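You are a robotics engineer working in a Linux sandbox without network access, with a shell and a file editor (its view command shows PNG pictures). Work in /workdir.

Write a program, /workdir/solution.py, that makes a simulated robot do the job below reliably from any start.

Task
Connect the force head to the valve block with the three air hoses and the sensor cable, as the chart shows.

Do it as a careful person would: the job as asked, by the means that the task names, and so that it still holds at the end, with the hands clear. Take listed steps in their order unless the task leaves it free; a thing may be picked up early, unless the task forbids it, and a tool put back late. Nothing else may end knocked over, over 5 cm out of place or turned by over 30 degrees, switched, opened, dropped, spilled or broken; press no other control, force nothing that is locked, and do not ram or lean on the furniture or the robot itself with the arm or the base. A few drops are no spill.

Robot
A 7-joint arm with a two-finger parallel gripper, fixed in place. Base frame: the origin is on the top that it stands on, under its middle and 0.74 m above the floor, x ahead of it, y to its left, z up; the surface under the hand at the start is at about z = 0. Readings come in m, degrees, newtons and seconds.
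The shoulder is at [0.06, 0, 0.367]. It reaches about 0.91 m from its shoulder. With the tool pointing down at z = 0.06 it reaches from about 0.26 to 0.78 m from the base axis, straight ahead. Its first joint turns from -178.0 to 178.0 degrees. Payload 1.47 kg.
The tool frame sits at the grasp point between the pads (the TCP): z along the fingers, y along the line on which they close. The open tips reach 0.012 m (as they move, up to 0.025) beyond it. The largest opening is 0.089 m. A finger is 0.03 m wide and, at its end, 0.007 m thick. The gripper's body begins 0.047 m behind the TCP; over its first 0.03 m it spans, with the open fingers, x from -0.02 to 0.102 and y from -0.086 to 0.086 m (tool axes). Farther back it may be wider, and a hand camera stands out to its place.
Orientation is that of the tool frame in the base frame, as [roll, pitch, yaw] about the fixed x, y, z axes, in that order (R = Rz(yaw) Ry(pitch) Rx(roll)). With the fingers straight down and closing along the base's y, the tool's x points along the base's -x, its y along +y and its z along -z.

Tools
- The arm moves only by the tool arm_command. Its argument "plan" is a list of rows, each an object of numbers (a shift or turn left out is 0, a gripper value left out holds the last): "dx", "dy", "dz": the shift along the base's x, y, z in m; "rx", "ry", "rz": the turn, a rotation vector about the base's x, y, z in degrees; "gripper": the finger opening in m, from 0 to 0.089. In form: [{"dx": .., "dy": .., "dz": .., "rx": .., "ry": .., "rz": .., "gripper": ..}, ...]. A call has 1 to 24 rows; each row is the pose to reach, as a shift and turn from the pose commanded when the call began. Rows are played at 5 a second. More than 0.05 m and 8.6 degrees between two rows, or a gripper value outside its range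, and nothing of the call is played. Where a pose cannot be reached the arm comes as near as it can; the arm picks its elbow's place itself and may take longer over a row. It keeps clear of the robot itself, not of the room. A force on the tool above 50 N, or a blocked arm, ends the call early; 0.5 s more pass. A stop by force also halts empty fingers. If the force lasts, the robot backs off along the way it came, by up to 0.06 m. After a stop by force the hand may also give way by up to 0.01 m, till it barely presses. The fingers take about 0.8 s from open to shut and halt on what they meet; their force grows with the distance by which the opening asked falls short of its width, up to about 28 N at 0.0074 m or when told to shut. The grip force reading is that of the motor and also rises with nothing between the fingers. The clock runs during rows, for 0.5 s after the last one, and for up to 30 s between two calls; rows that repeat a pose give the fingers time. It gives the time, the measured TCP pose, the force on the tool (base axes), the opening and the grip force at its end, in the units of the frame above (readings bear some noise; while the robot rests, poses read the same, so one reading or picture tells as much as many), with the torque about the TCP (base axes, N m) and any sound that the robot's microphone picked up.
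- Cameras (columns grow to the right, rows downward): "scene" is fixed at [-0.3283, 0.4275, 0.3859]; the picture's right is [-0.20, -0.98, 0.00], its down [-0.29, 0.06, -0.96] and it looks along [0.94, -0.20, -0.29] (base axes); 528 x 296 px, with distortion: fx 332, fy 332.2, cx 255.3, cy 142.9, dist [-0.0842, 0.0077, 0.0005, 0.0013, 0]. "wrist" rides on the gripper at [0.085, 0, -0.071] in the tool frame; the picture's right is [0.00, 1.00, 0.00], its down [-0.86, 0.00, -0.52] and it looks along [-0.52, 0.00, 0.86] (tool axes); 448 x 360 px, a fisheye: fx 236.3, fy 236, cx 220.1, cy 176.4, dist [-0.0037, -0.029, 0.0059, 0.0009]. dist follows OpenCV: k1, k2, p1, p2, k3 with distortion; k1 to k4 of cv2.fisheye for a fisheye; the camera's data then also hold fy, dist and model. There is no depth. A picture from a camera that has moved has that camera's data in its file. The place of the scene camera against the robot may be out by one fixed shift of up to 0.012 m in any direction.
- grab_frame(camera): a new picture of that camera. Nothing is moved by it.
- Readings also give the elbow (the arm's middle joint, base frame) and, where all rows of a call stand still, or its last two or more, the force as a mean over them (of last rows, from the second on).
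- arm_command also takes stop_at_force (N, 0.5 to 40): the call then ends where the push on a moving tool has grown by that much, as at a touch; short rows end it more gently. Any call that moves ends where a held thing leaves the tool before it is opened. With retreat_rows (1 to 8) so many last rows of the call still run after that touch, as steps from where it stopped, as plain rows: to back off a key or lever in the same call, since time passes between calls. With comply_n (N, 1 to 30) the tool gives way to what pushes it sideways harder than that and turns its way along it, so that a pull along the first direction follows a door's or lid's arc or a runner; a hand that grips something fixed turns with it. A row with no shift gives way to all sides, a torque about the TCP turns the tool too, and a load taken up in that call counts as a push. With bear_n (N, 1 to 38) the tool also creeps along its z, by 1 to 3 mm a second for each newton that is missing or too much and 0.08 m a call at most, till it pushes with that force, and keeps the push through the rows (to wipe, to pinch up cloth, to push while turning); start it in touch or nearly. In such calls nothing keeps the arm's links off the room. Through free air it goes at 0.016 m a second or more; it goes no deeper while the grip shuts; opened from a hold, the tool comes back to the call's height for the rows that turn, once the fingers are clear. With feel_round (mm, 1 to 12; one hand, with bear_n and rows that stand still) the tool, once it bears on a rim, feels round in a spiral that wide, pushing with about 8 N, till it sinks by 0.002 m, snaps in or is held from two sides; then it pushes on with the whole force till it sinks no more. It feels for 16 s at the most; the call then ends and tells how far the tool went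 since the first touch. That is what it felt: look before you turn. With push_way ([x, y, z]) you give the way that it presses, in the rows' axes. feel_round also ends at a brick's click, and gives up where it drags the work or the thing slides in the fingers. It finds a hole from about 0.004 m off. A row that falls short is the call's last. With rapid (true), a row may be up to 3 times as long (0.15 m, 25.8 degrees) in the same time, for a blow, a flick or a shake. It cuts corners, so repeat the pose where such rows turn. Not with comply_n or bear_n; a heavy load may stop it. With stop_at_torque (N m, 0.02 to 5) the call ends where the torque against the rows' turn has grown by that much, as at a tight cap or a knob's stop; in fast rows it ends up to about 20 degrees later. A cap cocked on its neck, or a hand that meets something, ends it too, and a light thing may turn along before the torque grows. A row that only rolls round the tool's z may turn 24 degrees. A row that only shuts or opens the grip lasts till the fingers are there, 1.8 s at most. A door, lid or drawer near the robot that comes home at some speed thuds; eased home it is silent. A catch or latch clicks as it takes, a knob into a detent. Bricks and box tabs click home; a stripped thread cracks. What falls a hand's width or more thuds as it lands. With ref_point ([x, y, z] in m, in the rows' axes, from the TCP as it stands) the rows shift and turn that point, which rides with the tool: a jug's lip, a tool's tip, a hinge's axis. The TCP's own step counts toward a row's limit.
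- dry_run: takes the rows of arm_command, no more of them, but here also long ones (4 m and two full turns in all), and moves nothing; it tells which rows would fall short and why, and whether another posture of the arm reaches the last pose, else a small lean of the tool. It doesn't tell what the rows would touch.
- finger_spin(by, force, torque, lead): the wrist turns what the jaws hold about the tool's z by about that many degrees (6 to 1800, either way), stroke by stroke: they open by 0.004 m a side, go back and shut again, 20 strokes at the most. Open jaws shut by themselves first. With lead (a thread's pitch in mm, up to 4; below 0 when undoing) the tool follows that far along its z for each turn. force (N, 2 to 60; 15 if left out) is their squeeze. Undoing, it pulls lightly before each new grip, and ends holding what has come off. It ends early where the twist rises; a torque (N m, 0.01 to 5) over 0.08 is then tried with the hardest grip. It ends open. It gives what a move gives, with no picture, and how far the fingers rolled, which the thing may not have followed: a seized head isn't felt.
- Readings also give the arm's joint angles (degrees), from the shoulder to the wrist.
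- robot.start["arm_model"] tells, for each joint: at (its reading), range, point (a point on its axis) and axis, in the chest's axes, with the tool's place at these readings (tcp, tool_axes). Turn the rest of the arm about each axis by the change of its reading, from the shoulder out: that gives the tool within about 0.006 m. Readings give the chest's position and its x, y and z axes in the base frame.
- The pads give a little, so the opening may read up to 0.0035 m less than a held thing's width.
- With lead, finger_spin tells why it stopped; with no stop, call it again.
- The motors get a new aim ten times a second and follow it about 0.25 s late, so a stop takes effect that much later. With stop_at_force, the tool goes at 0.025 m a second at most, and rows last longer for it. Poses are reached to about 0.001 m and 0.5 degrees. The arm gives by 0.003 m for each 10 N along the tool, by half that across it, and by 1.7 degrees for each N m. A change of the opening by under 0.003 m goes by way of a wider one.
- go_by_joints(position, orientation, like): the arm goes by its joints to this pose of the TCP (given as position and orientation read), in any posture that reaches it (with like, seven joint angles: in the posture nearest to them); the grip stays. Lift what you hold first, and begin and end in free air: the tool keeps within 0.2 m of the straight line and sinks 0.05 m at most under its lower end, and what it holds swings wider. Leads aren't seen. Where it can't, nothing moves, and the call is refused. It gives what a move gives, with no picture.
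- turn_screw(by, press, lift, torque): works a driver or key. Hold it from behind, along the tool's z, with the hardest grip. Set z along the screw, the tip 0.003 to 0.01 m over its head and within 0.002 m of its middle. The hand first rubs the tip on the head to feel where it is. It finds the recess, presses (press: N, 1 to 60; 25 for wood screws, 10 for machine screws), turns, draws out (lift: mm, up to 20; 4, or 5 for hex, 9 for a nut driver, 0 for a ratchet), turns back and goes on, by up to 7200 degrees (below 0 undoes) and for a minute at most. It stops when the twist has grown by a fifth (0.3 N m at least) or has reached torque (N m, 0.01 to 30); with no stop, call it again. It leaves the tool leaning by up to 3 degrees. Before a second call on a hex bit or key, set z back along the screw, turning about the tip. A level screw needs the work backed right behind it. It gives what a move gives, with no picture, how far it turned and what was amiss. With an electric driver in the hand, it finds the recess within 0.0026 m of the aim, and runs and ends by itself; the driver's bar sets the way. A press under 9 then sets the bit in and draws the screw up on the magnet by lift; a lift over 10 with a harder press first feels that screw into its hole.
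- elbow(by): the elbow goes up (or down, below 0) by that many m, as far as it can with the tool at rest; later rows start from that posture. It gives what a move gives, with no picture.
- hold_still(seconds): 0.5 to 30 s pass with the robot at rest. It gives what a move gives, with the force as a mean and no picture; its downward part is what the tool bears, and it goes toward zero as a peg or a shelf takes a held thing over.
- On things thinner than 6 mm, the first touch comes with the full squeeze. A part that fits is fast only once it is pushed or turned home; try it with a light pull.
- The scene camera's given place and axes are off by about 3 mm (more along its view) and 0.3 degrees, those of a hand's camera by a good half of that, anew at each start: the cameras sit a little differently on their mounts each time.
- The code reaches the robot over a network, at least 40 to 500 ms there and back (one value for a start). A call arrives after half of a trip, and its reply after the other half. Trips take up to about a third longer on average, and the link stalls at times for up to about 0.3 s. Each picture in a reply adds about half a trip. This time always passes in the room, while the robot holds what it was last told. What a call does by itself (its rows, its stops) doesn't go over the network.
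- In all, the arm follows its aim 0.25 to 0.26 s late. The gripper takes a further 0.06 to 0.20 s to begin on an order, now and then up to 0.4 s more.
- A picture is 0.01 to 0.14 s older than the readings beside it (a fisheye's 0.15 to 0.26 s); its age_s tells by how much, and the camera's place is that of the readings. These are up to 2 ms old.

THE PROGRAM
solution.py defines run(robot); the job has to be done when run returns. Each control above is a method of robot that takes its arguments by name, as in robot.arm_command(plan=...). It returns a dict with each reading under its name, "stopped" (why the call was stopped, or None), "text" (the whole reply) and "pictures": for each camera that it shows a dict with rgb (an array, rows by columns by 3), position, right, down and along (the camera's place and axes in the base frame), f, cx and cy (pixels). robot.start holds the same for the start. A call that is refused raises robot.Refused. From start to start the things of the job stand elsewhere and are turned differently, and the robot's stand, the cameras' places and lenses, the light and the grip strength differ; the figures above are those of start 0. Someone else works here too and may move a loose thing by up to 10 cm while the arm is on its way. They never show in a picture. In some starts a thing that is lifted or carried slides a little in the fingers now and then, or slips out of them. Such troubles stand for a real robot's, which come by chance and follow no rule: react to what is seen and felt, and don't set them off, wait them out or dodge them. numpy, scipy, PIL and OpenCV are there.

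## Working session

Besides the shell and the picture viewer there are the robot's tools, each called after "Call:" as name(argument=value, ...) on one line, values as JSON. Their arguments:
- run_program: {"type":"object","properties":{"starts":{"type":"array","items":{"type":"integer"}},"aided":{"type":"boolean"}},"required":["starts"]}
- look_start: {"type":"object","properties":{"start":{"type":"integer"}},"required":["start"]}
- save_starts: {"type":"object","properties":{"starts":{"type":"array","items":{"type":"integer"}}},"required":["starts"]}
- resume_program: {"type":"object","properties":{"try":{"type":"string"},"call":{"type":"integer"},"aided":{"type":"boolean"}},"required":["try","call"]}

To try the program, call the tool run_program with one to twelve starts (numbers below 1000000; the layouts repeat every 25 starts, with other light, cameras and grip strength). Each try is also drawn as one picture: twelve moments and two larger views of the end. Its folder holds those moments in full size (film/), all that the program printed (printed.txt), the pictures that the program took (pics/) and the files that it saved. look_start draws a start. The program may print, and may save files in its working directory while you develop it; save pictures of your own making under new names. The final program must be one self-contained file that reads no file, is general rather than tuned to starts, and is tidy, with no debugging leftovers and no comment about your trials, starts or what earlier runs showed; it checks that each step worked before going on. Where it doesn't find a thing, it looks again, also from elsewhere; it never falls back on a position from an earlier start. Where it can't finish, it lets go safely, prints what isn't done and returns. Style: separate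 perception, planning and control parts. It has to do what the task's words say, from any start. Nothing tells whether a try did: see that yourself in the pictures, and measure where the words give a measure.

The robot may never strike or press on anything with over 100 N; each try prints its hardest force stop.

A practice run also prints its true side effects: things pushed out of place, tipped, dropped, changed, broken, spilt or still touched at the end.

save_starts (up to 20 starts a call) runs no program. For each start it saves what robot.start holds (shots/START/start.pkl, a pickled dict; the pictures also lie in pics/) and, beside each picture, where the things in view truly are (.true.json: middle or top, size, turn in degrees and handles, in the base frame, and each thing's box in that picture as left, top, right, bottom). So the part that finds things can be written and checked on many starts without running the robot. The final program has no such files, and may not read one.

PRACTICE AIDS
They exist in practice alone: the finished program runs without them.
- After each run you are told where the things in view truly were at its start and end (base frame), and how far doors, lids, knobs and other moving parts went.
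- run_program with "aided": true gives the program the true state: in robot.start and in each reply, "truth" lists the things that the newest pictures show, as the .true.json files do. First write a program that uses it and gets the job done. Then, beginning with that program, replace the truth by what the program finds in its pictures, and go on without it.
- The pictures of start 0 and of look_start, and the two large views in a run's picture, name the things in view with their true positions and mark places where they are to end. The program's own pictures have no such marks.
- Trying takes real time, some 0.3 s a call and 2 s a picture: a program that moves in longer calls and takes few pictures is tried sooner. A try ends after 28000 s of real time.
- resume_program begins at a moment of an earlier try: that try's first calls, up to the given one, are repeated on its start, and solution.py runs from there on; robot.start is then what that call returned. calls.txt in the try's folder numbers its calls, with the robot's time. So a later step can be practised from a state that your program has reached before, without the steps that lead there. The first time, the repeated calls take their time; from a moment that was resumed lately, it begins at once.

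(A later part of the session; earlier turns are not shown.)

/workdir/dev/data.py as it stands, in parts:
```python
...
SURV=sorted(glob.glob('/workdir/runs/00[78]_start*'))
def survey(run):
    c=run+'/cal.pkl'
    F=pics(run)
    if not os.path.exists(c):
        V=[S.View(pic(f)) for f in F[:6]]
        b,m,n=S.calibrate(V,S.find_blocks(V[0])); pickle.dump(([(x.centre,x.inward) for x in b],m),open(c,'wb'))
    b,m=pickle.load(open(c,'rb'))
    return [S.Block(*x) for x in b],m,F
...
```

View /workdir/tmp/a.png

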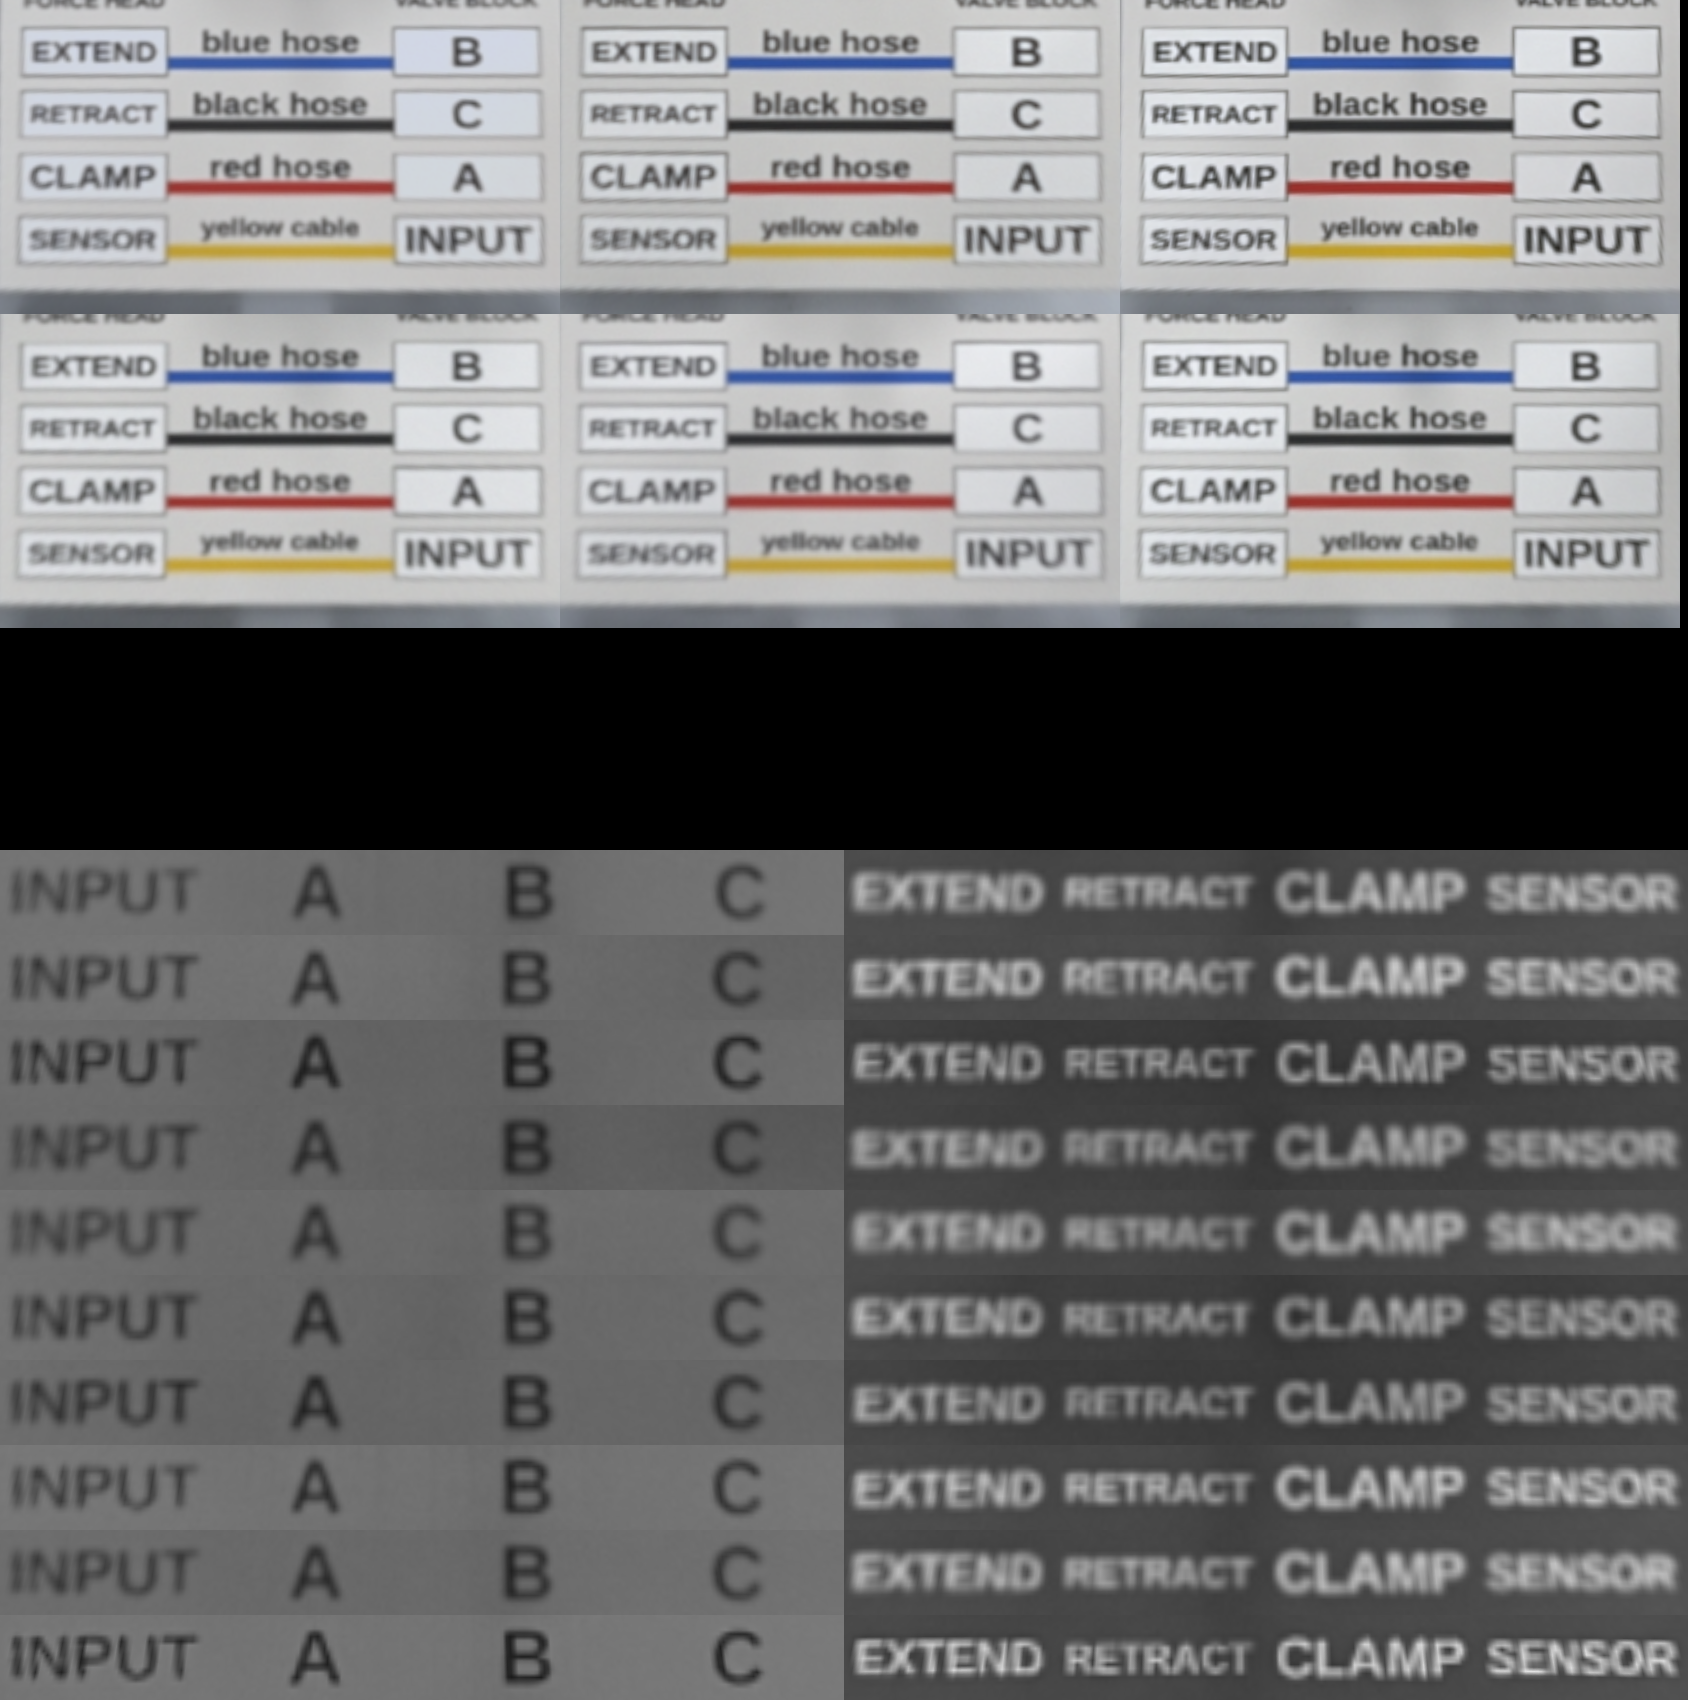

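```bash
cd /workdir && ls -la . src dev runs && cat src/00_head.py src/10_geometry.py src/20_view.py
```

```text
.:
total 60
drwxr-xr-x  9 agent agent  4096 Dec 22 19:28 .
drwxr-xr-x 22 root  root   4096 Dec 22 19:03 ..
drwxr-xr-x  2 agent agent  4096 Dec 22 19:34 dev
drwxr-xr-x  2 agent agent  4096 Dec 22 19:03 pics
drwxr-xr-x 16 agent agent  4096 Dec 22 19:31 runs
drwxr-xr-x 30 agent agent  4096 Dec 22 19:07 shots
-rw-r--r--  1 agent agent 21835 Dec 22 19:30 solution.py
drwxr-xr-x  2 agent agent  4096 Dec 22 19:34 src
drwxr-xr-x  3 agent agent  4096 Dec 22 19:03 start0
drwxr-xr-x  2 agent agent  4096 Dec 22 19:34 tmp

dev:
total 36
drwxr-xr-x 2 agent agent 4096 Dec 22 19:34 .
drwxr-xr-x 9 agent agent 4096 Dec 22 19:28 ..
-rw-r--r-- 1 agent agent 2767 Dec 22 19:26 ba_test.py
-rw-r--r-- 1 agent agent 2778 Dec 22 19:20 base.py
-rw-r--r-- 1 agent agent 2139 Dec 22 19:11 cam.py
-rw-r--r-- 1 agent agent 1139 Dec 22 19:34 data.py
-rw-r--r-- 1 agent agent  856 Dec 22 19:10 mont.py
-rw-r--r-- 1 agent agent 1553 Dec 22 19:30 survey_main.py
-rw-r--r-- 1 agent agent  504 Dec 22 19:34 t_chart.py

runs:
total 64
drwxr-xr-x 16 agent agent 4096 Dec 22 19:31 .
drwxr-xr-x  9 agent agent 4096 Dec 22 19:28 ..
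drwxr-xr-x  3 agent agent 4096 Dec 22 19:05 002_start1
drwxr-xr-x  4 agent agent 4096 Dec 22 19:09 004_start0
drwxr-xr-x  4 agent agent 4096 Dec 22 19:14 005_start0
drwxr-xr-x  4 agent agent 4096 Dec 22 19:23 006_start0
drwxr-xr-x  4 agent agent 4096 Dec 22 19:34 007_start15
drwxr-xr-x  4 agent agent 4096 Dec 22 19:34 007_start8
drwxr-xr-x  4 agent agent 4096 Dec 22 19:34 008_start10
drwxr-xr-x  4 agent agent 4096 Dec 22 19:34 008_start11
drwxr-xr-x  4 agent agent 4096 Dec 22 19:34 008_start13
drwxr-xr-x  4 agent agent 4096 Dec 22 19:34 008_start14
drwxr-xr-x  4 agent agent 4096 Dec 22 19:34 008_start18
drwxr-xr-x  4 agent agent 4096 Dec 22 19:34 008_start19
drwxr-xr-x  4 agent agent 4096 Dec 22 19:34 008_start23
drwxr-xr-x  4 agent agent 4096 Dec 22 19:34 008_start9

src:
total 48
drwxr-xr-x 2 agent agent 4096 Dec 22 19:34 .
drwxr-xr-x 9 agent agent 4096 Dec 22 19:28 ..
-rw-r--r-- 1 agent agent 1164 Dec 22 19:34 00_head.py
-rw-r--r-- 1 agent agent 5023 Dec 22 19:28 10_geometry.py
-rw-r--r-- 1 agent agent 3937 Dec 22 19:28 20_view.py
-rw-r--r-- 1 agent agent 5214 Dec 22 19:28 21_sockets.py
-rw-r--r-- 1 agent agent 5512 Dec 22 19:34 22_chart.py
-rw-r--r-- 1 agent agent 4961 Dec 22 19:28 40_arm.py
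"""Hook a force head up to a valve block with three air hoses and a sensor cable.

The program has four parts: geometry, perception (pictures to places), planning
(places to poses) and control (poses to robot calls).  Lengths are in metres and
angles in degrees.  A "lead" is a hose or the cable, with a plug at each end.
"""
import itertools
from dataclasses import dataclass, field

import cv2
import numpy as np
from scipy import ndimage, optimize
from scipy.spatial.transform import Rotation

COLOURS = ("yellow", "red", "blue", "black")
UP = np.array([0.0, 0.0, 1.0])

# Sizes of the equipment.
SOCKET_PITCH = 0.042
SOCKET_HEIGHT = 0.055
RING_RADII = (0.0062, 0.0105)
BLOCK_HALF_LENGTH = 0.094
BLOCK_DEPTH = 0.095
BLOCK_HEIGHT = 0.11
HOSE_RADIUS = 0.003
HOSE_LENGTH = 0.47
PLUG_RADIUS = 0.0075
# Where each part of a plug ends, measured back from the tip of its nose.
NOSE_END, COLLAR_END, BODY_END, BOOT_END = 0.013, 0.019, 0.042, 0.053

# Sizes of the robot.
SHOULDER = np.array([0.06, 0.0, 0.367])
CAMERA_IN_TOOL = np.array([0.085, 0.0, -0.071])
CAMERA_LEAN = 31.1
FINGER_REACH = 0.025
FINGER_HALF_WIDTH = 0.015
FINGER_THICKNESS = 0.007
WIDE_OPEN = 0.089


# ============================================================================
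# Geometry
# ============================================================================

def direction(heading):
    """The level unit vector with this heading."""
    angle = np.radians(heading)
    return np.array([np.cos(angle), np.sin(angle), 0.0])


def heading_of(vector):
    return float(np.degrees(np.arctan2(vector[1], vector[0])))


def wrap(angle, about=0.0):
    """The same angle, within half a turn of `about`."""
    return (angle - about + 180.0) % 360.0 - 180.0 + about


def level(point, z=0.0):
    return np.array([point[0], point[1], z])


def plane_grid(corner, across, down, columns, rows):
    """A rows x columns array of points, one step `across` per column and `down` per row."""
    i, j = np.meshgrid(np.arange(columns), np.arange(rows))
    return corner + i[..., None] * np.asarray(across) + j[..., None] * np.asarray(down)


@dataclass
class Pose:
    """A pose of the tool.

    The hand's camera looks toward `heading`.  `tilt` leans the fingers from straight
    down toward the heading and `roll` leans them toward the left of it.  Headings are
    not wrapped, so they also tell which way round the wrist turns.
    """
    position: np.ndarray
    heading: float
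    tilt: float = 0.0
    roll: float = 0.0

    @property
    def axes(self):
        turn = Rotation.from_euler("ZXY", [self.heading, self.roll, -self.tilt], degrees=True)
        return turn.as_matrix() @ np.diag([-1.0, 1.0, -1.0])

    def at(self, position):
        return Pose(np.asarray(position, float), self.heading, self.tilt, self.roll)

    def shifted(self, shift):
        return self.at(self.position + shift)

    def raised_to(self, z):
        return self.at(level(self.position, z))

    def toward(self, other, share):
        def mix(a, b):
            return a + (b - a) * share
        return Pose(mix(self.position, other.position), mix(self.heading, other.heading),
                    mix(self.tilt, other.tilt), mix(self.roll, other.roll))


@dataclass
class Box:
    """An upright box: a footprint turned by `heading`, from height `low` to `high`."""
    centre: np.ndarray
    heading: float
    half_size: tuple
    low: float
    high: float

    def corners(self):
        along, across = direction(self.heading), direction(self.heading + 90)
        return np.array([level(self.centre, z) + a * self.half_size[0] * along
                         + b * self.half_size[1] * across
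                         for z in (self.low, self.high)
                         for a, b in ((-1, -1), (1, -1), (1, 1), (-1, 1))])

    def distance(self, points):
        """Distance of each point from the box; negative inside."""
        offset = points - self.centre
        beyond = np.stack([np.abs(offset @ direction(self.heading)) - self.half_size[0],
                           np.abs(offset @ direction(self.heading + 90)) - self.half_size[1],
                           np.maximum(self.low - points[..., 2], points[..., 2] - self.high)], -1)
        return np.linalg.norm(np.maximum(beyond, 0), axis=-1) + np.minimum(beyond.max(-1), 0)


ROBOT_PLATE = Box(np.array([-0.01, 0.04, 0.0]), 0.0, (0.146, 0.176), 0.068, 0.10)
ROBOT_FOOT = Box(np.array([0.0, 0.04, 0.0]), 0.0, (0.11, 0.11), 0.0, 0.07)


@dataclass
class Block:
    """A block with a row of four sockets; `inward` is the heading of a plug going in."""
    centre: np.ndarray
    inward: float

    @property
    def outward(self):
        return -direction(self.inward)

    @property
    def right(self):
        """To the right, for someone who faces the sockets."""
        return direction(self.inward - 90)

    def socket(self, index):
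        return self.centre + (index - 1.5) * SOCKET_PITCH * self.right

    def boxes(self):
        """The body, and the fittings on top of it, which stand back from the face."""
        middle = level(self.centre) - self.outward * BLOCK_DEPTH / 2
        return [Box(middle, self.inward, (BLOCK_DEPTH / 2, BLOCK_HALF_LENGTH), 0.0, BLOCK_HEIGHT),
                Box(middle - self.outward * 0.008, self.inward,
                    (BLOCK_DEPTH / 2 - 0.008, BLOCK_HALF_LENGTH), 0.0, BLOCK_HEIGHT + 0.032)]


class Bench:
    """The two blocks, and axes that run along them (u) and out from their faces (n)."""

    def __init__(self, blocks):
        self.blocks = blocks
        self.origin = level(np.mean([block.centre for block in blocks], axis=0))
        self.inward = float(np.mean([block.inward for block in blocks]))
        self.along = direction(self.inward + 90)
        self.outward = -direction(self.inward)
        self.obstacles = [box for block in blocks for box in block.boxes()]
        self.obstacles += [ROBOT_PLATE, ROBOT_FOOT]

    def point(self, u, n, z=0.0):
        return self.origin + u * self.along + n * self.outward + z * UP

    def u(self, points):
        return (points - self.origin) @ self.along

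    def n(self, points):
        return (points - self.origin) @ self.outward


# ============================================================================
# Perception
# ============================================================================

class View:
    """A picture of the hand's fisheye camera, white-balanced, with its place in space.

    `mount` is the error of the camera's mount: a shift and a rotation vector in the
    camera's own axes.
    """

    def __init__(self, picture, mount=np.zeros(6)):
        self.given_origin = np.array(picture["position"], float)
        axes = np.column_stack([picture["right"], picture["down"], picture["along"]])
        self.given_axes = Rotation.from_matrix(axes).as_matrix()
        self.focal = np.array([picture["f"], picture["fy"]])
        self.middle = np.array([picture["cx"], picture["cy"]])
        self.distortion = np.array(picture["dist"][:4], float)
        self.rgb = self._balanced(np.asarray(picture["rgb"], np.float32))
        self.remount(mount)

    def remount(self, mount):
        self.origin = self.given_origin + self.given_axes @ mount[:3]
        self.axes = self.given_axes @ Rotation.from_rotvec(mount[3:6]).as_matrix()

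    @staticmethod
    def _balanced(rgb):
        """Scale the colours so that the grey table reads about (1, 1, 1)."""
        rows, columns = rgb.shape[:2]
        pixels = rgb[:rows * 3 // 5:3, columns // 5:columns * 4 // 5:3].reshape(-1, 3) + 1
        grey = pixels[pixels.min(1) > 0.7 * pixels.max(1)]
        if len(grey) < 100:
            grey = pixels
        brightness = grey.sum(1)
        return rgb / np.median(grey[brightness >= np.median(brightness)], axis=0)

    def _stretch(self, angle):
        return np.polyval(np.r_[self.distortion[::-1], 1.0], angle ** 2)

    def project(self, points):
        local = (np.asarray(points) - self.origin) @ self.axes
        radius = np.hypot(local[..., 0], local[..., 1]) + 1e-12
        angle = np.minimum(np.arctan2(radius, local[..., 2]), 1.5)
        scale = angle * self._stretch(angle) / radius
        return local[..., :2] * scale[..., None] * self.focal + self.middle

    def rays(self, pixels):
        flat = (np.asarray(pixels, float) - self.middle) / self.focal
        radius = np.linalg.norm(flat, axis=-1, keepdims=True) + 1e-12
        angle = radius
        for _ in range(8):
            angle = radius / self._stretch(angle)
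        return np.concatenate([flat / radius * np.sin(angle), np.cos(angle)], -1) @ self.axes.T

    def at_height(self, pixels, z):
        rays = self.rays(pixels)
        return self.origin + rays * ((z - self.origin[2]) / rays[..., 2:])

    def sample(self, image, points, outside=0.0):
        """Values of an image of this view at a two-dimensional array of points."""
        where = self.project(points).astype(np.float32)
        return cv2.remap(image, where, None, cv2.INTER_LINEAR, borderValue=(outside,) * 3)

    def shows(self, points):
        """Which points lie inside the lens's circle and clear of the hand's body."""
        pixels = self.project(points)
        rows, columns = self.rgb.shape[:2]
        return ((pixels.min(-1) >= 1) & (pixels[..., 0] <= columns - 2)
                & (pixels[..., 1] <= rows * 0.86)
                & (np.linalg.norm((pixels - self.middle) / self.focal, axis=-1) < 0.98))


def peak_of(scores):
    """The highest score of a map and its (column, row), to a fraction of a cell.

    A peak on the map's edge is no peak: its place is None.
    """
    row, column = np.unravel_index(np.argmax(scores), scores.shape)
    if not (0 < row < scores.shape[0] - 1 and 0 < column < scores.shape[1] - 1):
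        return scores[row, column], None

    def offset(before, top, after):
        return 0.5 * (before - after) / min(before - 2 * top + after, -1e-9)
    return scores[row, column], np.array([column + offset(*scores[row, column - 1:column + 2]),
                                          row + offset(*scores[row - 1:row + 2, column])])
```

```bash
cd /workdir && cat src/21_sockets.py src/22_chart.py src/40_arm.py dev/survey_main.py dev/data.py
```

```text
# ---- Sockets ---------------------------------------------------------------

def goldness(rgb):
    """How strongly pixels are brass or yellow, whatever their brightness."""
    return (rgb[..., :2].min(-1) - rgb[..., 2]) / (rgb.mean(-1) + 0.15)


def find_blocks(view):
    """The two blocks, roughly, from their rows of four golden rings; None if not seen."""
    cell, size = 0.002, 480
    corner = level(view.origin, SOCKET_HEIGHT) - cell * size / 2 * np.array([1, 1, 0])
    corner += 0.25 * level(view.axes[:, 2])
    grid = plane_grid(corner, (cell, 0, 0), (0, cell, 0), size, size)
    gold = view.sample(goldness(view.rgb), grid) * view.shows(grid)
    spots = cv2.GaussianBlur(gold, (0, 0), 2.5) - cv2.GaussianBlur(gold, (0, 0), 6.0)

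    def spots_at(shift):
        move = np.float32([[1, 0, -shift[0] / cell], [0, 1, -shift[1] / cell]])
        return cv2.warpAffine(spots, move, (size, size))

    headings = np.arange(0.0, 180.0, 3.0)
    scores = []
    for heading in headings:
        step = SOCKET_PITCH * direction(heading)
        rings = np.min([spots_at(k * step) for k in (-1.5, -0.5, 0.5, 1.5)], axis=0)
        gaps = np.max([spots_at(k * step) for k in (-1, 0, 1)], axis=0)
        scores.append(rings - np.maximum(gaps, 0))
    scores = np.array(scores)

    blocks = []
    for _ in range(2):
        turn, row, column = np.unravel_index(np.argmax(scores), scores.shape)
        if scores[turn, row, column] < 0.012:
            return None
        centre, inward = grid[row, column], headings[turn] + 90
        if direction(inward) @ (centre - view.origin) < 0:
            inward += 180
        blocks.append(Block(centre, wrap(inward, -90)))
        apart = np.linalg.norm(grid - centre, axis=-1)
        scores[:, (apart < 1.9 * BLOCK_HALF_LENGTH) | (apart > HOSE_LENGTH)] = 0
        scores[np.abs(wrap(2 * (headings - headings[turn]))) > 60] = 0
    return sorted(blocks, key=lambda block: np.linalg.norm(block.centre[:2]))


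def face_patch(view, image, block, centre, half_width, half_height, cell):
    """A square-on picture of the block's face around `centre`; None if it is out of view."""
    columns, rows = round(half_width / cell), round(half_height / cell)
    corner = centre + cell * (rows * UP - columns * block.right)
    grid = plane_grid(corner, cell * block.right, -cell * UP, 2 * columns + 1, 2 * rows + 1)
    return view.sample(image, grid) if view.shows(grid).all() else None


def measure_rings(view, block, slack):
    """Pixels of the block's ring centres, by socket index, sought within `slack`."""
    cell, half = 0.0004, 0.0124
    steps = np.arange(-round(half / cell), round(half / cell) + 1) * cell
    radius = np.hypot(*np.meshgrid(steps, steps))
    ring = ((radius > RING_RADII[0]) & (radius < RING_RADII[1])).astype(np.float32)
    ring = cv2.GaussianBlur(ring, (0, 0), 2.0)
    gold = goldness(view.rgb)
    found = {}
    for index in range(4):
        socket = block.socket(index)
        sight = view.origin - socket
        if np.linalg.norm(sight) > 0.4 or sight @ block.outward < 0.4 * np.linalg.norm(sight):
            continue
        patch = face_patch(view, gold, block, socket, half + slack, half + slack, cell)
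        if patch is None:
            continue
        scores = cv2.matchTemplate(patch, ring, cv2.TM_CCOEFF_NORMED)
        score, place = peak_of(scores)
        if score > 0.7 and place is not None:
            across, down = (place - (len(scores) - 1) / 2) * cell
            found[index] = view.project(socket + across * block.right - down * UP)
    return found


def calibrate(views, blocks):
    """Fit the blocks' places and the camera's mount to the rings seen in all views.

    Returns the blocks, the mount, and for each block how many rings agree with the fit.
    """
    def blocks_of(values):
        return [Block(part[:3], np.degrees(part[3])) for part in values[6:].reshape(-1, 4)]

    def misfits(values, sightings):
        fitted = blocks_of(values)
        for view in views:
            view.remount(values[:6])
        errors = [view.project(fitted[b].socket(index)) - pixel
                  for view, b, index, pixel in sightings]
        heights = [block.centre[2] - SOCKET_HEIGHT for block in fitted]
        return np.r_[np.ravel(errors) / 0.3, values[:3] / 0.002, values[3:6] / 0.003,
                     np.array(heights) / 0.003]

    values = np.concatenate([np.zeros(6)] + [np.r_[block.centre, np.radians(block.inward)]
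                                             for block in blocks])
    for slack in (0.014, 0.006, 0.003):
        misfits(values, [])
        sightings = [(view, b, index, pixel)
                     for view in views for b, block in enumerate(blocks_of(values))
                     for index, pixel in measure_rings(view, block, slack).items()]
        values = optimize.least_squares(misfits, values, args=(sightings,), loss="soft_l1",
                                        x_scale=0.001).x
    errors = misfits(values, sightings)[:2 * len(sightings)].reshape(-1, 2)
    agreeing = [s[1] for s, error in zip(sightings, errors) if np.linalg.norm(error) < 4]
    return blocks_of(values), values[:6], [agreeing.count(b) for b in range(len(blocks))]


# ---- Chart and labels ------------------------------------------------------

def colour_strength(rgb, colour):
    """About 1 on a lead or bar of this colour and about 0 on grey things."""
    red, green, blue = np.moveaxis(rgb, -1, 0)
    if colour == "black":
        return 1.4 * (1.0 - rgb.max(-1) - 2.0 * np.maximum(np.ptp(rgb, axis=-1) - 0.06, 0))
    excess = {"red": 1.1 * (red - np.maximum(green, blue) - 1.5 * np.abs(green - blue)),
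              "blue": 1.2 * (blue - red),
              "yellow": 1.3 * (np.minimum(red, green) - blue)}[colour]
    return excess / (0.75 * rgb.max(-1) + 0.12)


def find_bars(image, colour):
    """Both ends, left one first, of each straight bar of this colour."""
    mask = (colour_strength(image, colour) > 0.5).astype(np.uint8)
    mask = cv2.morphologyEx(mask, cv2.MORPH_OPEN, cv2.getStructuringElement(cv2.MORPH_ELLIPSE, (5, 5)))
    count, labels, stats, _ = cv2.connectedComponentsWithStats(mask)
    bars = []
    for label in np.flatnonzero(stats[:, cv2.CC_STAT_AREA] > 300)[1:]:
        points = np.argwhere(labels == label)[:, ::-1].astype(float)
        middle = points.mean(0)
        _, spread, axes = np.linalg.svd(points - middle, full_matrices=False)
        along = axes[0] * np.sign(axes[0][0])
        reach = (points - middle) @ along
        if spread[0] > 9 * spread[1]:
            bars.append(np.array([middle + reach.min() * along, middle + reach.max() * along]))
    return sorted(bars, key=lambda bar: -np.linalg.norm(bar[1] - bar[0]))[:4]


def word_shape(ink):
    """A word's picture stretched to a standard size, and its length to height; or None."""
    ink = cv2.GaussianBlur(ink, (0, 0), 1.0)
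    ink = ink - np.median(ink[[0, -1]], axis=0).mean()
    if ink.max() < 0.06:
        return None
    rows, columns = np.nonzero(ink > 0.45 * np.percentile(ink[ink > 0.3 * ink.max()], 80))
    word = ink[rows.min():rows.max() + 1, columns.min():columns.max() + 1]
    ratio = word.shape[1] / word.shape[0]
    width = 96 if ratio > 2 else 16
    shape = cv2.resize(word, (width, 16), interpolation=cv2.INTER_AREA)
    shape = cv2.GaussianBlur(cv2.resize(shape, (96, 16)), (0, 0), 1.0 * 96 / width, sigmaY=1.0)
    shape -= shape.mean()
    return shape / (np.linalg.norm(shape) + 1e-9), ratio


def read_chart(view):
    """For each colour, the words in the boxes left and right of its bar; None if unread."""
    size, focal = 900, 480
    right, down, along = view.axes.T
    corner = view.origin + along + (right + down) * size / 2 / focal
    image = view.sample(view.rgb, plane_grid(corner, -right / focal, -down / focal, size, size), 1.0)

    bar_length, row_pitch, margin = 400, 112, 300
    layout = np.float32([[(margin + x, row_pitch * (row + 1)) for x in (0, bar_length)]
                         for row in range(4)]).reshape(-1, 2)
    best = (4.0, None, None)
    for bars in itertools.product(*(find_bars(image, colour) for colour in COLOURS)):
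        order = np.argsort([bar[:, 1].mean() for bar in bars])
        ends = np.float32([bars[k] for k in order]).reshape(-1, 2)
        warp, _ = cv2.findHomography(ends, layout)
        if warp is not None:
            error = np.abs(cv2.perspectiveTransform(ends[None], warp)[0] - layout).mean()
            best = min(best, (error, order, warp), key=lambda choice: choice[0])
    _, order, warp = best
    if warp is None:
        return None
    sheet = cv2.warpPerspective(image, warp, (bar_length + 2 * margin, 5 * row_pitch))
    ink = -sheet.mean(-1)
    chart = {}
    for row, k in enumerate(order):
        line = ink[row_pitch * (row + 1) - 44:row_pitch * (row + 1) + 22]
        chart[COLOURS[k]] = (word_shape(line[:, margin - 236:margin - 12]),
                             word_shape(line[:, margin + bar_length + 12:margin + bar_length + 236]))
    DEBUG.append(sheet)
    return chart if all(all(words) for words in chart.values()) else None


def read_labels(view, block):
    """The words above the block's sockets; None if one of them cannot be made out."""
    words = []
    for index in range(4):
        patch = face_patch(view, view.rgb.mean(-1), block, block.socket(index) + 0.022 * UP,
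                           SOCKET_PITCH / 2, 0.0085, 0.0002)
        if patch is None:
            return None
        DEBUG.append(patch)
        face = np.median(patch[[0, -1]])
        light_on_dark = patch.mean() > face
        words.append(word_shape((patch - face) / face * (1 if light_on_dark else -1)))
    return words if all(words) else None


def likeness(word, other):
    return float(np.sum(word[0] * other[0])) - 0.5 * abs(np.log(word[1] / other[1]))


def match_wiring(chart, labels):
    """For each colour, its socket index on each block; None unless the match is clear."""
    wiring = {colour: [] for colour in COLOURS}
    columns = []
    for words in labels:
        choices = sorted(((sum(likeness(chart[colour][column], words[index])
                               for colour, index in zip(COLOURS, order)), column, order)
                          for column in (0, 1) for order in itertools.permutations(range(4))),
                         reverse=True)
        score, column, order = choices[0]
        print(round(score,2), round(score - choices[1][0],2), end=' ')
        if score < 2.0 or score - choices[1][0] < 0.15:
            return None
        columns.append(column)
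        for colour, index in zip(COLOURS, order):
            wiring[colour].append(index)
    return wiring if sorted(columns) == [0, 1] else None


# ============================================================================
# Control
# ============================================================================

class Trouble(Exception):
    """A step did not work; the hand has to let go and look again."""


class Arm:
    """Moves the tool between poses and keeps track of the pose last commanded."""

    ROW_SHIFT, ROW_TURN, MOST_ROWS = 0.04, 8.0, 24

    def __init__(self, robot):
        self.robot = robot
        self.reading = robot.start
        self.mount = np.zeros(6)
        self.pose = Pose(self.position, 0.0)
        self._adopt_measured_pose()

    @property
    def position(self):
        return np.array(self.reading["position"], float)

    @property
    def axes(self):
        return Rotation.from_euler("xyz", self.reading["orientation"], degrees=True).as_matrix()

    @property
    def force(self):
        return np.array(self.reading.get("mean force", self.reading["wrist_force"]), float)

    @property
    def width(self):
        return self.reading["width"]

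    def _adopt_measured_pose(self):
        turn = Rotation.from_matrix(self.axes @ np.diag([-1.0, 1.0, -1.0]))
        heading, roll, pitch = turn.as_euler("ZXY", degrees=True)
        self.pose = Pose(self.position, wrap(heading, self.pose.heading), -pitch, roll)

    def _row(self, pose, opening):
        turn = Rotation.from_matrix(pose.axes @ self.pose.axes.T).as_rotvec(degrees=True)
        row = dict(zip(("dx", "dy", "dz", "rx", "ry", "rz"),
                       map(float, np.r_[pose.position - self.pose.position, turn])))
        if opening is not None:
            row["gripper"] = float(opening)
        return row

    def _steps(self, goals, row_shift):
        steps, last = [], self.pose
        for goal in goals:
            turn = np.linalg.norm([goal.heading - last.heading, goal.tilt - last.tilt,
                                   goal.roll - last.roll])
            count = int(np.ceil(max(np.linalg.norm(goal.position - last.position) / row_shift,
                                    turn / self.ROW_TURN, 1)))
            steps += [last.toward(goal, k / count) for k in range(1, count + 1)]
            last = goal
        return steps

    def _play(self, steps, opening=None, **options):
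        """One call.  Returns whether it ran to its end."""
        start, goal = self.pose, steps[-1]
        self.reading = self.robot.arm_command(
            plan=[self._row(step, opening) for step in steps], **options)
        stopped = self.reading["stopped"]
        if "commanded pose now lies on the row's line" in self.reading["text"]:
            line = goal.position - start.position
            share = (self.position - start.position) @ line / max(line @ line, 1e-12)
            self.pose = start.toward(goal, share)
        elif stopped or "commanded pose is now the measured" in self.reading["text"]:
            self._adopt_measured_pose()
        else:
            self.pose = goal
        return not stopped

    def move(self, *goals, opening=None, rest=0, row_shift=ROW_SHIFT):
        """Go through free air by way of the goals, then stand still for `rest` rows."""
        steps = self._steps(goals, row_shift) + [goals[-1]] * rest
        while steps:
            count = self.MOST_ROWS
            while abs(steps[:count][-1].heading - self.pose.heading) > 170:
                count -= 1
            part, steps = steps[:count], steps[count:]
            if not self._play(part, opening):
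                raise Trouble("a move was stopped: " + str(self.reading["stopped"]))
        if np.linalg.norm(self.position - self.pose.position) > 0.012:
            self._adopt_measured_pose()
            raise Trouble("the arm fell short of a pose")

    def creep(self, goal, force, row_shift=0.005):
        """Go slowly in a straight line till the push grows by `force`; True at a touch."""
        steps = self._steps([goal], row_shift)
        while steps:
            part, steps = steps[:self.MOST_ROWS], steps[self.MOST_ROWS:]
            if not self._play(part, stop_at_force=force):
                return True
        return False

    def grip(self, opening):
        self._play([self.pose] * 3, opening)
        return self.width

    def unfold(self, pose):
        """Go to a pose by the joints, elbow up and with the wrist's range around it."""
        bearing = heading_of(pose.position - SHOULDER)
        posture = [bearing, -10, 0, 115, 0, 70, bearing - pose.heading - 180]
        orientation = Rotation.from_matrix(pose.axes).as_euler("xyz", degrees=True)
        self.reading = self.robot.go_by_joints(position=pose.position.tolist(),
                                               orientation=orientation.tolist(), like=posture)
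        self.pose = pose
        if self.reading["stopped"]:
            self._adopt_measured_pose()

    def look(self):
        return View(self.robot.grab_frame(camera="wrist")["pictures"]["wrist"], self.mount)


def aim(target, heading, tilt, distance, above=0.0):
    pose = Pose(np.zeros(3), heading, tilt)
    lean = np.radians(tilt + CAMERA_LEAN - above)
    sight = np.sin(lean) * direction(heading) - np.cos(lean) * UP
    return pose.at(target - distance * sight - pose.axes @ CAMERA_IN_TOOL)

def run(robot):
    arm = Arm(robot)
    park = np.array([0.38, 0.28, 0.42])
    arm.move(arm.pose.raised_to(0.43), arm.pose.at(park))
    arm.unfold(Pose(park, -75))
    arm.move(Pose(np.array([0.42, 0.30, 0.25]), -75, 20), rest=2)
    views=[arm.look()]
    blocks = find_blocks(views[0])
    bench = Bench(blocks)
    near, far = blocks
    for pose in [aim(near.centre, near.inward - 42, 12, 0.25), aim(near.centre, near.inward, 36, 0.19, 8),
                 aim(far.centre, far.inward, 36, 0.19, 8), aim(far.centre, far.inward + 42, 12, 0.25),
                 Pose(bench.point(0, 0.08, 0.17), bench.inward, 0)]:
        arm.move(pose, rest=3); views.append(arm.look())
    blocks, arm.mount, n = calibrate(views, blocks)
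    print('CAL', [(b.centre.round(4).tolist(), round(b.inward,2)) for b in blocks], (arm.mount*1000).round(2), n)
    bench = Bench(blocks)
    arm.move(Pose(bench.point(0, 0.05, 0.42), bench.inward, 15), Pose(bench.point(0, -0.08, 0.50), bench.inward, 30), rest=2); arm.look()
    arm.move(Pose(bench.point(0, 0.15, 0.30), bench.inward, 0), rest=2); arm.look()
    arm.move(Pose(bench.point(-0.17, 0.17, 0.2), bench.inward, 0), rest=2); arm.look()
    arm.move(Pose(bench.point(0.17, 0.17, 0.2), bench.inward, 0), rest=2); arm.look()
import glob,json,cv2,numpy as np,sys,os,types,re,pickle
sys.path.insert(0,os.path.dirname(__file__))
from mont import mont
np.set_printoptions(precision=4,suppress=True,linewidth=170)
def build():
    src=''.join(open(f).read() for f in sorted(glob.glob('/workdir/src/*.py')))
    open('/workdir/tmp/built.py','w').write(src)
    m=types.ModuleType('S'); sys.modules['S']=m; m.DEBUG=[]; exec(compile(src,'/workdir/tmp/built.py','exec'),m.__dict__); return m
S=build()
def pic(f):
    d=json.load(open(f[:-4]+'.json')); d['rgb']=cv2.imread(f)[...,::-1]; return d
def pics(run): return sorted(glob.glob(f'{run}/pics/*_wrist.png'))[1:]
SURV=sorted(glob.glob('/workdir/runs/00[78]_start*'))
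def survey(run):
    c=run+'/cal.pkl'
    F=pics(run)
    if not os.path.exists(c):
        V=[S.View(pic(f)) for f in F[:6]]
        b,m,n=S.calibrate(V,S.find_blocks(V[0])); pickle.dump(([(x.centre,x.inward) for x in b],m),open(c,'wb'))
    b,m=pickle.load(open(c,'rb'))
    return [S.Block(*x) for x in b],m,F
def u8(x,g=150):
    x=np.clip(x*g,0,255).astype(np.uint8)
    return np.ascontiguousarray(x[...,::-1] if x.ndim==3 else np.dstack([x]*3))
```

```bash
cd /workdir && cat dev/mont.py && cat > dev/t_ov.py <<'E'
from data import *
ims=[]
for run in SURV:
    b,m,F=survey(run)
    ims.append(cv2.imread(F[7]))
rows=[np.hstack(ims[i:i+4]+[np.zeros_like(ims[0])]*(4-len(ims[i:i+4]))) for i in range(0,len(ims),4)]
cv2.imwrite('/workdir/tmp/ov.png',np.vstack(rows))
print(SURV)
E
cd dev && python t_ov.py; cat ../shots/0/pics/000_scene.true.json | head -c 3000
```

```text
import sys,pickle,cv2,numpy as np
def mont(ims,cols,scale=1):
    ims=[cv2.resize(i,None,fx=scale,fy=scale,interpolation=cv2.INTER_CUBIC) if scale!=1 else i for i in ims]
    h=max(i.shape[0] for i in ims); w=max(i.shape[1] for i in ims)
    rows=(len(ims)+cols-1)//cols; out=np.zeros((rows*h,cols*w,3),np.uint8)
    for k,i in enumerate(ims): out[k//cols*h:k//cols*h+i.shape[0],k%cols*w:k%cols*w+i.shape[1]]=i
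    return out
def load(f):
    if f.endswith('pkl'): return np.ascontiguousarray(pickle.load(open(f,'rb'))['pic']['rgb'][...,::-1])
    return cv2.imread(f)
if __name__=='__main__':
    out,cols,scale=sys.argv[1],int(sys.argv[2]),float(sys.argv[3])
    ims=[]
    for f in sys.argv[4:]:
        i=load(f); cv2.putText(i,f.split('/')[-1].split('.')[0],(2,i.shape[0]-4),0,0.4,(0,255,0),1); ims.append(i)
    cv2.imwrite(out,mont(ims,cols,scale))
['/workdir/runs/007_start15', '/workdir/runs/007_start8', '/workdir/runs/008_start10', '/workdir/runs/008_start11', '/workdir/runs/008_start13', '/workdir/runs/008_start14', '/workdir/runs/008_start18', '/workdir/runs/008_start19', '/workdir/runs/008_start23', '/workdir/runs/008_start9']
{"time_s": 0.0, "things": [{"name": "red air hose", "centre": [0.57, 0.325, 0.004], "corners": [[0.337, 0.343, 0.007], [0.804, 0.306, 0.007], [0.804, 0.306, 0.007], [0.337, 0.343, 0.007]], "top_z": 0.007, "box": [223, 149, 232, 214]}, {"name": "red coupling", "centre": [0.828, 0.304, 0.007], "size": [0.015, 0.015, 0.052], "yaw": 82.0, "tilt": 90, "foot_top_z": [0.0, 0.015]}, {"name": "red coupling", "centre": [0.313, 0.345, 0.007], "size": [0.015, 0.015, 0.052], "yaw": 81.0, "tilt": 90, "foot_top_z": [0.0, 0.015], "box": [226, 213, 235, 227]}, {"name": "blue air hose", "centre": [0.453, 0.208, 0.005], "corners": [[0.229, 0.273, 0.007], [0.681, 0.162, 0.007], [0.681, 0.162, 0.007], [0.229, 0.273, 0.007]], "top_z": 0.009, "box": [270, 158, 280, 236]}, {"name": "blue coupling", "centre": [0.705, 0.161, 0.007], "size": [0.015, 0.015, 0.052], "yaw": 84.0, "tilt": 90, "foot_top_z": [0.0, 0.015], "box": [266, 153, 273, 160]}, {"name": "blue coupling", "centre": [0.206, 0.279, 0.007], "size": [0.015, 0.015, 0.052], "yaw": 75.0, "tilt": 90, "foot_top_z": [0.0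, 0.015], "box": [268, 235, 277, 254]}, {"name": "yellow sensor cable", "centre": [0.565, 0.246, 0.004], "corners": [[0.331, 0.24, 0.01], [0.331, 0.24, 0.01], [0.799, 0.248, 0.007], [0.799, 0.248, 0.007]], "top_z": 0.01, "box": [239, 149, 274, 210]}, {"name": "yellow connector", "centre": [0.823, 0.248, 0.007], "size": [0.015, 0.015, 0.052], "yaw": 88.0, "tilt": 90, "foot_top_z": [0.0, 0.015]}, {"name": "yellow connector", "centre": [0.307, 0.239, 0.008], "size": [0.015, 0.015, 0.052], "yaw": -176.0, "tilt": 86, "foot_top_z": [-0.001, 0.017], "box": [273, 209, 284, 224]}, {"name": "black air hose", "centre": [0.421, 0.212, 0.004], "corners": [[0.188, 0.194, 0.007], [0.188, 0.194, 0.007], [0.653, 0.229, 0.007], [0.653, 0.229, 0.007]], "top_z": 0.007, "box": [252, 162, 317, 243]}, {"name": "black coupling", "centre": [0.677, 0.227, 0.007], "size": [0.015, 0.015, 0.052], "yaw": 84.0, "tilt": 90, "foot_top_z": [0.0, 0.015], "box": [249, 157, 254, 164]}, {"name": "black coupling", "centre": [0.164, 0.195, 0.007], "size": [0.015, 0.015, 0.052], "yaw": 84.0, "tilt": 90, "foot_top_z": [0.0, 0.015], "box": [315, 242, 329, 261]}]}
```

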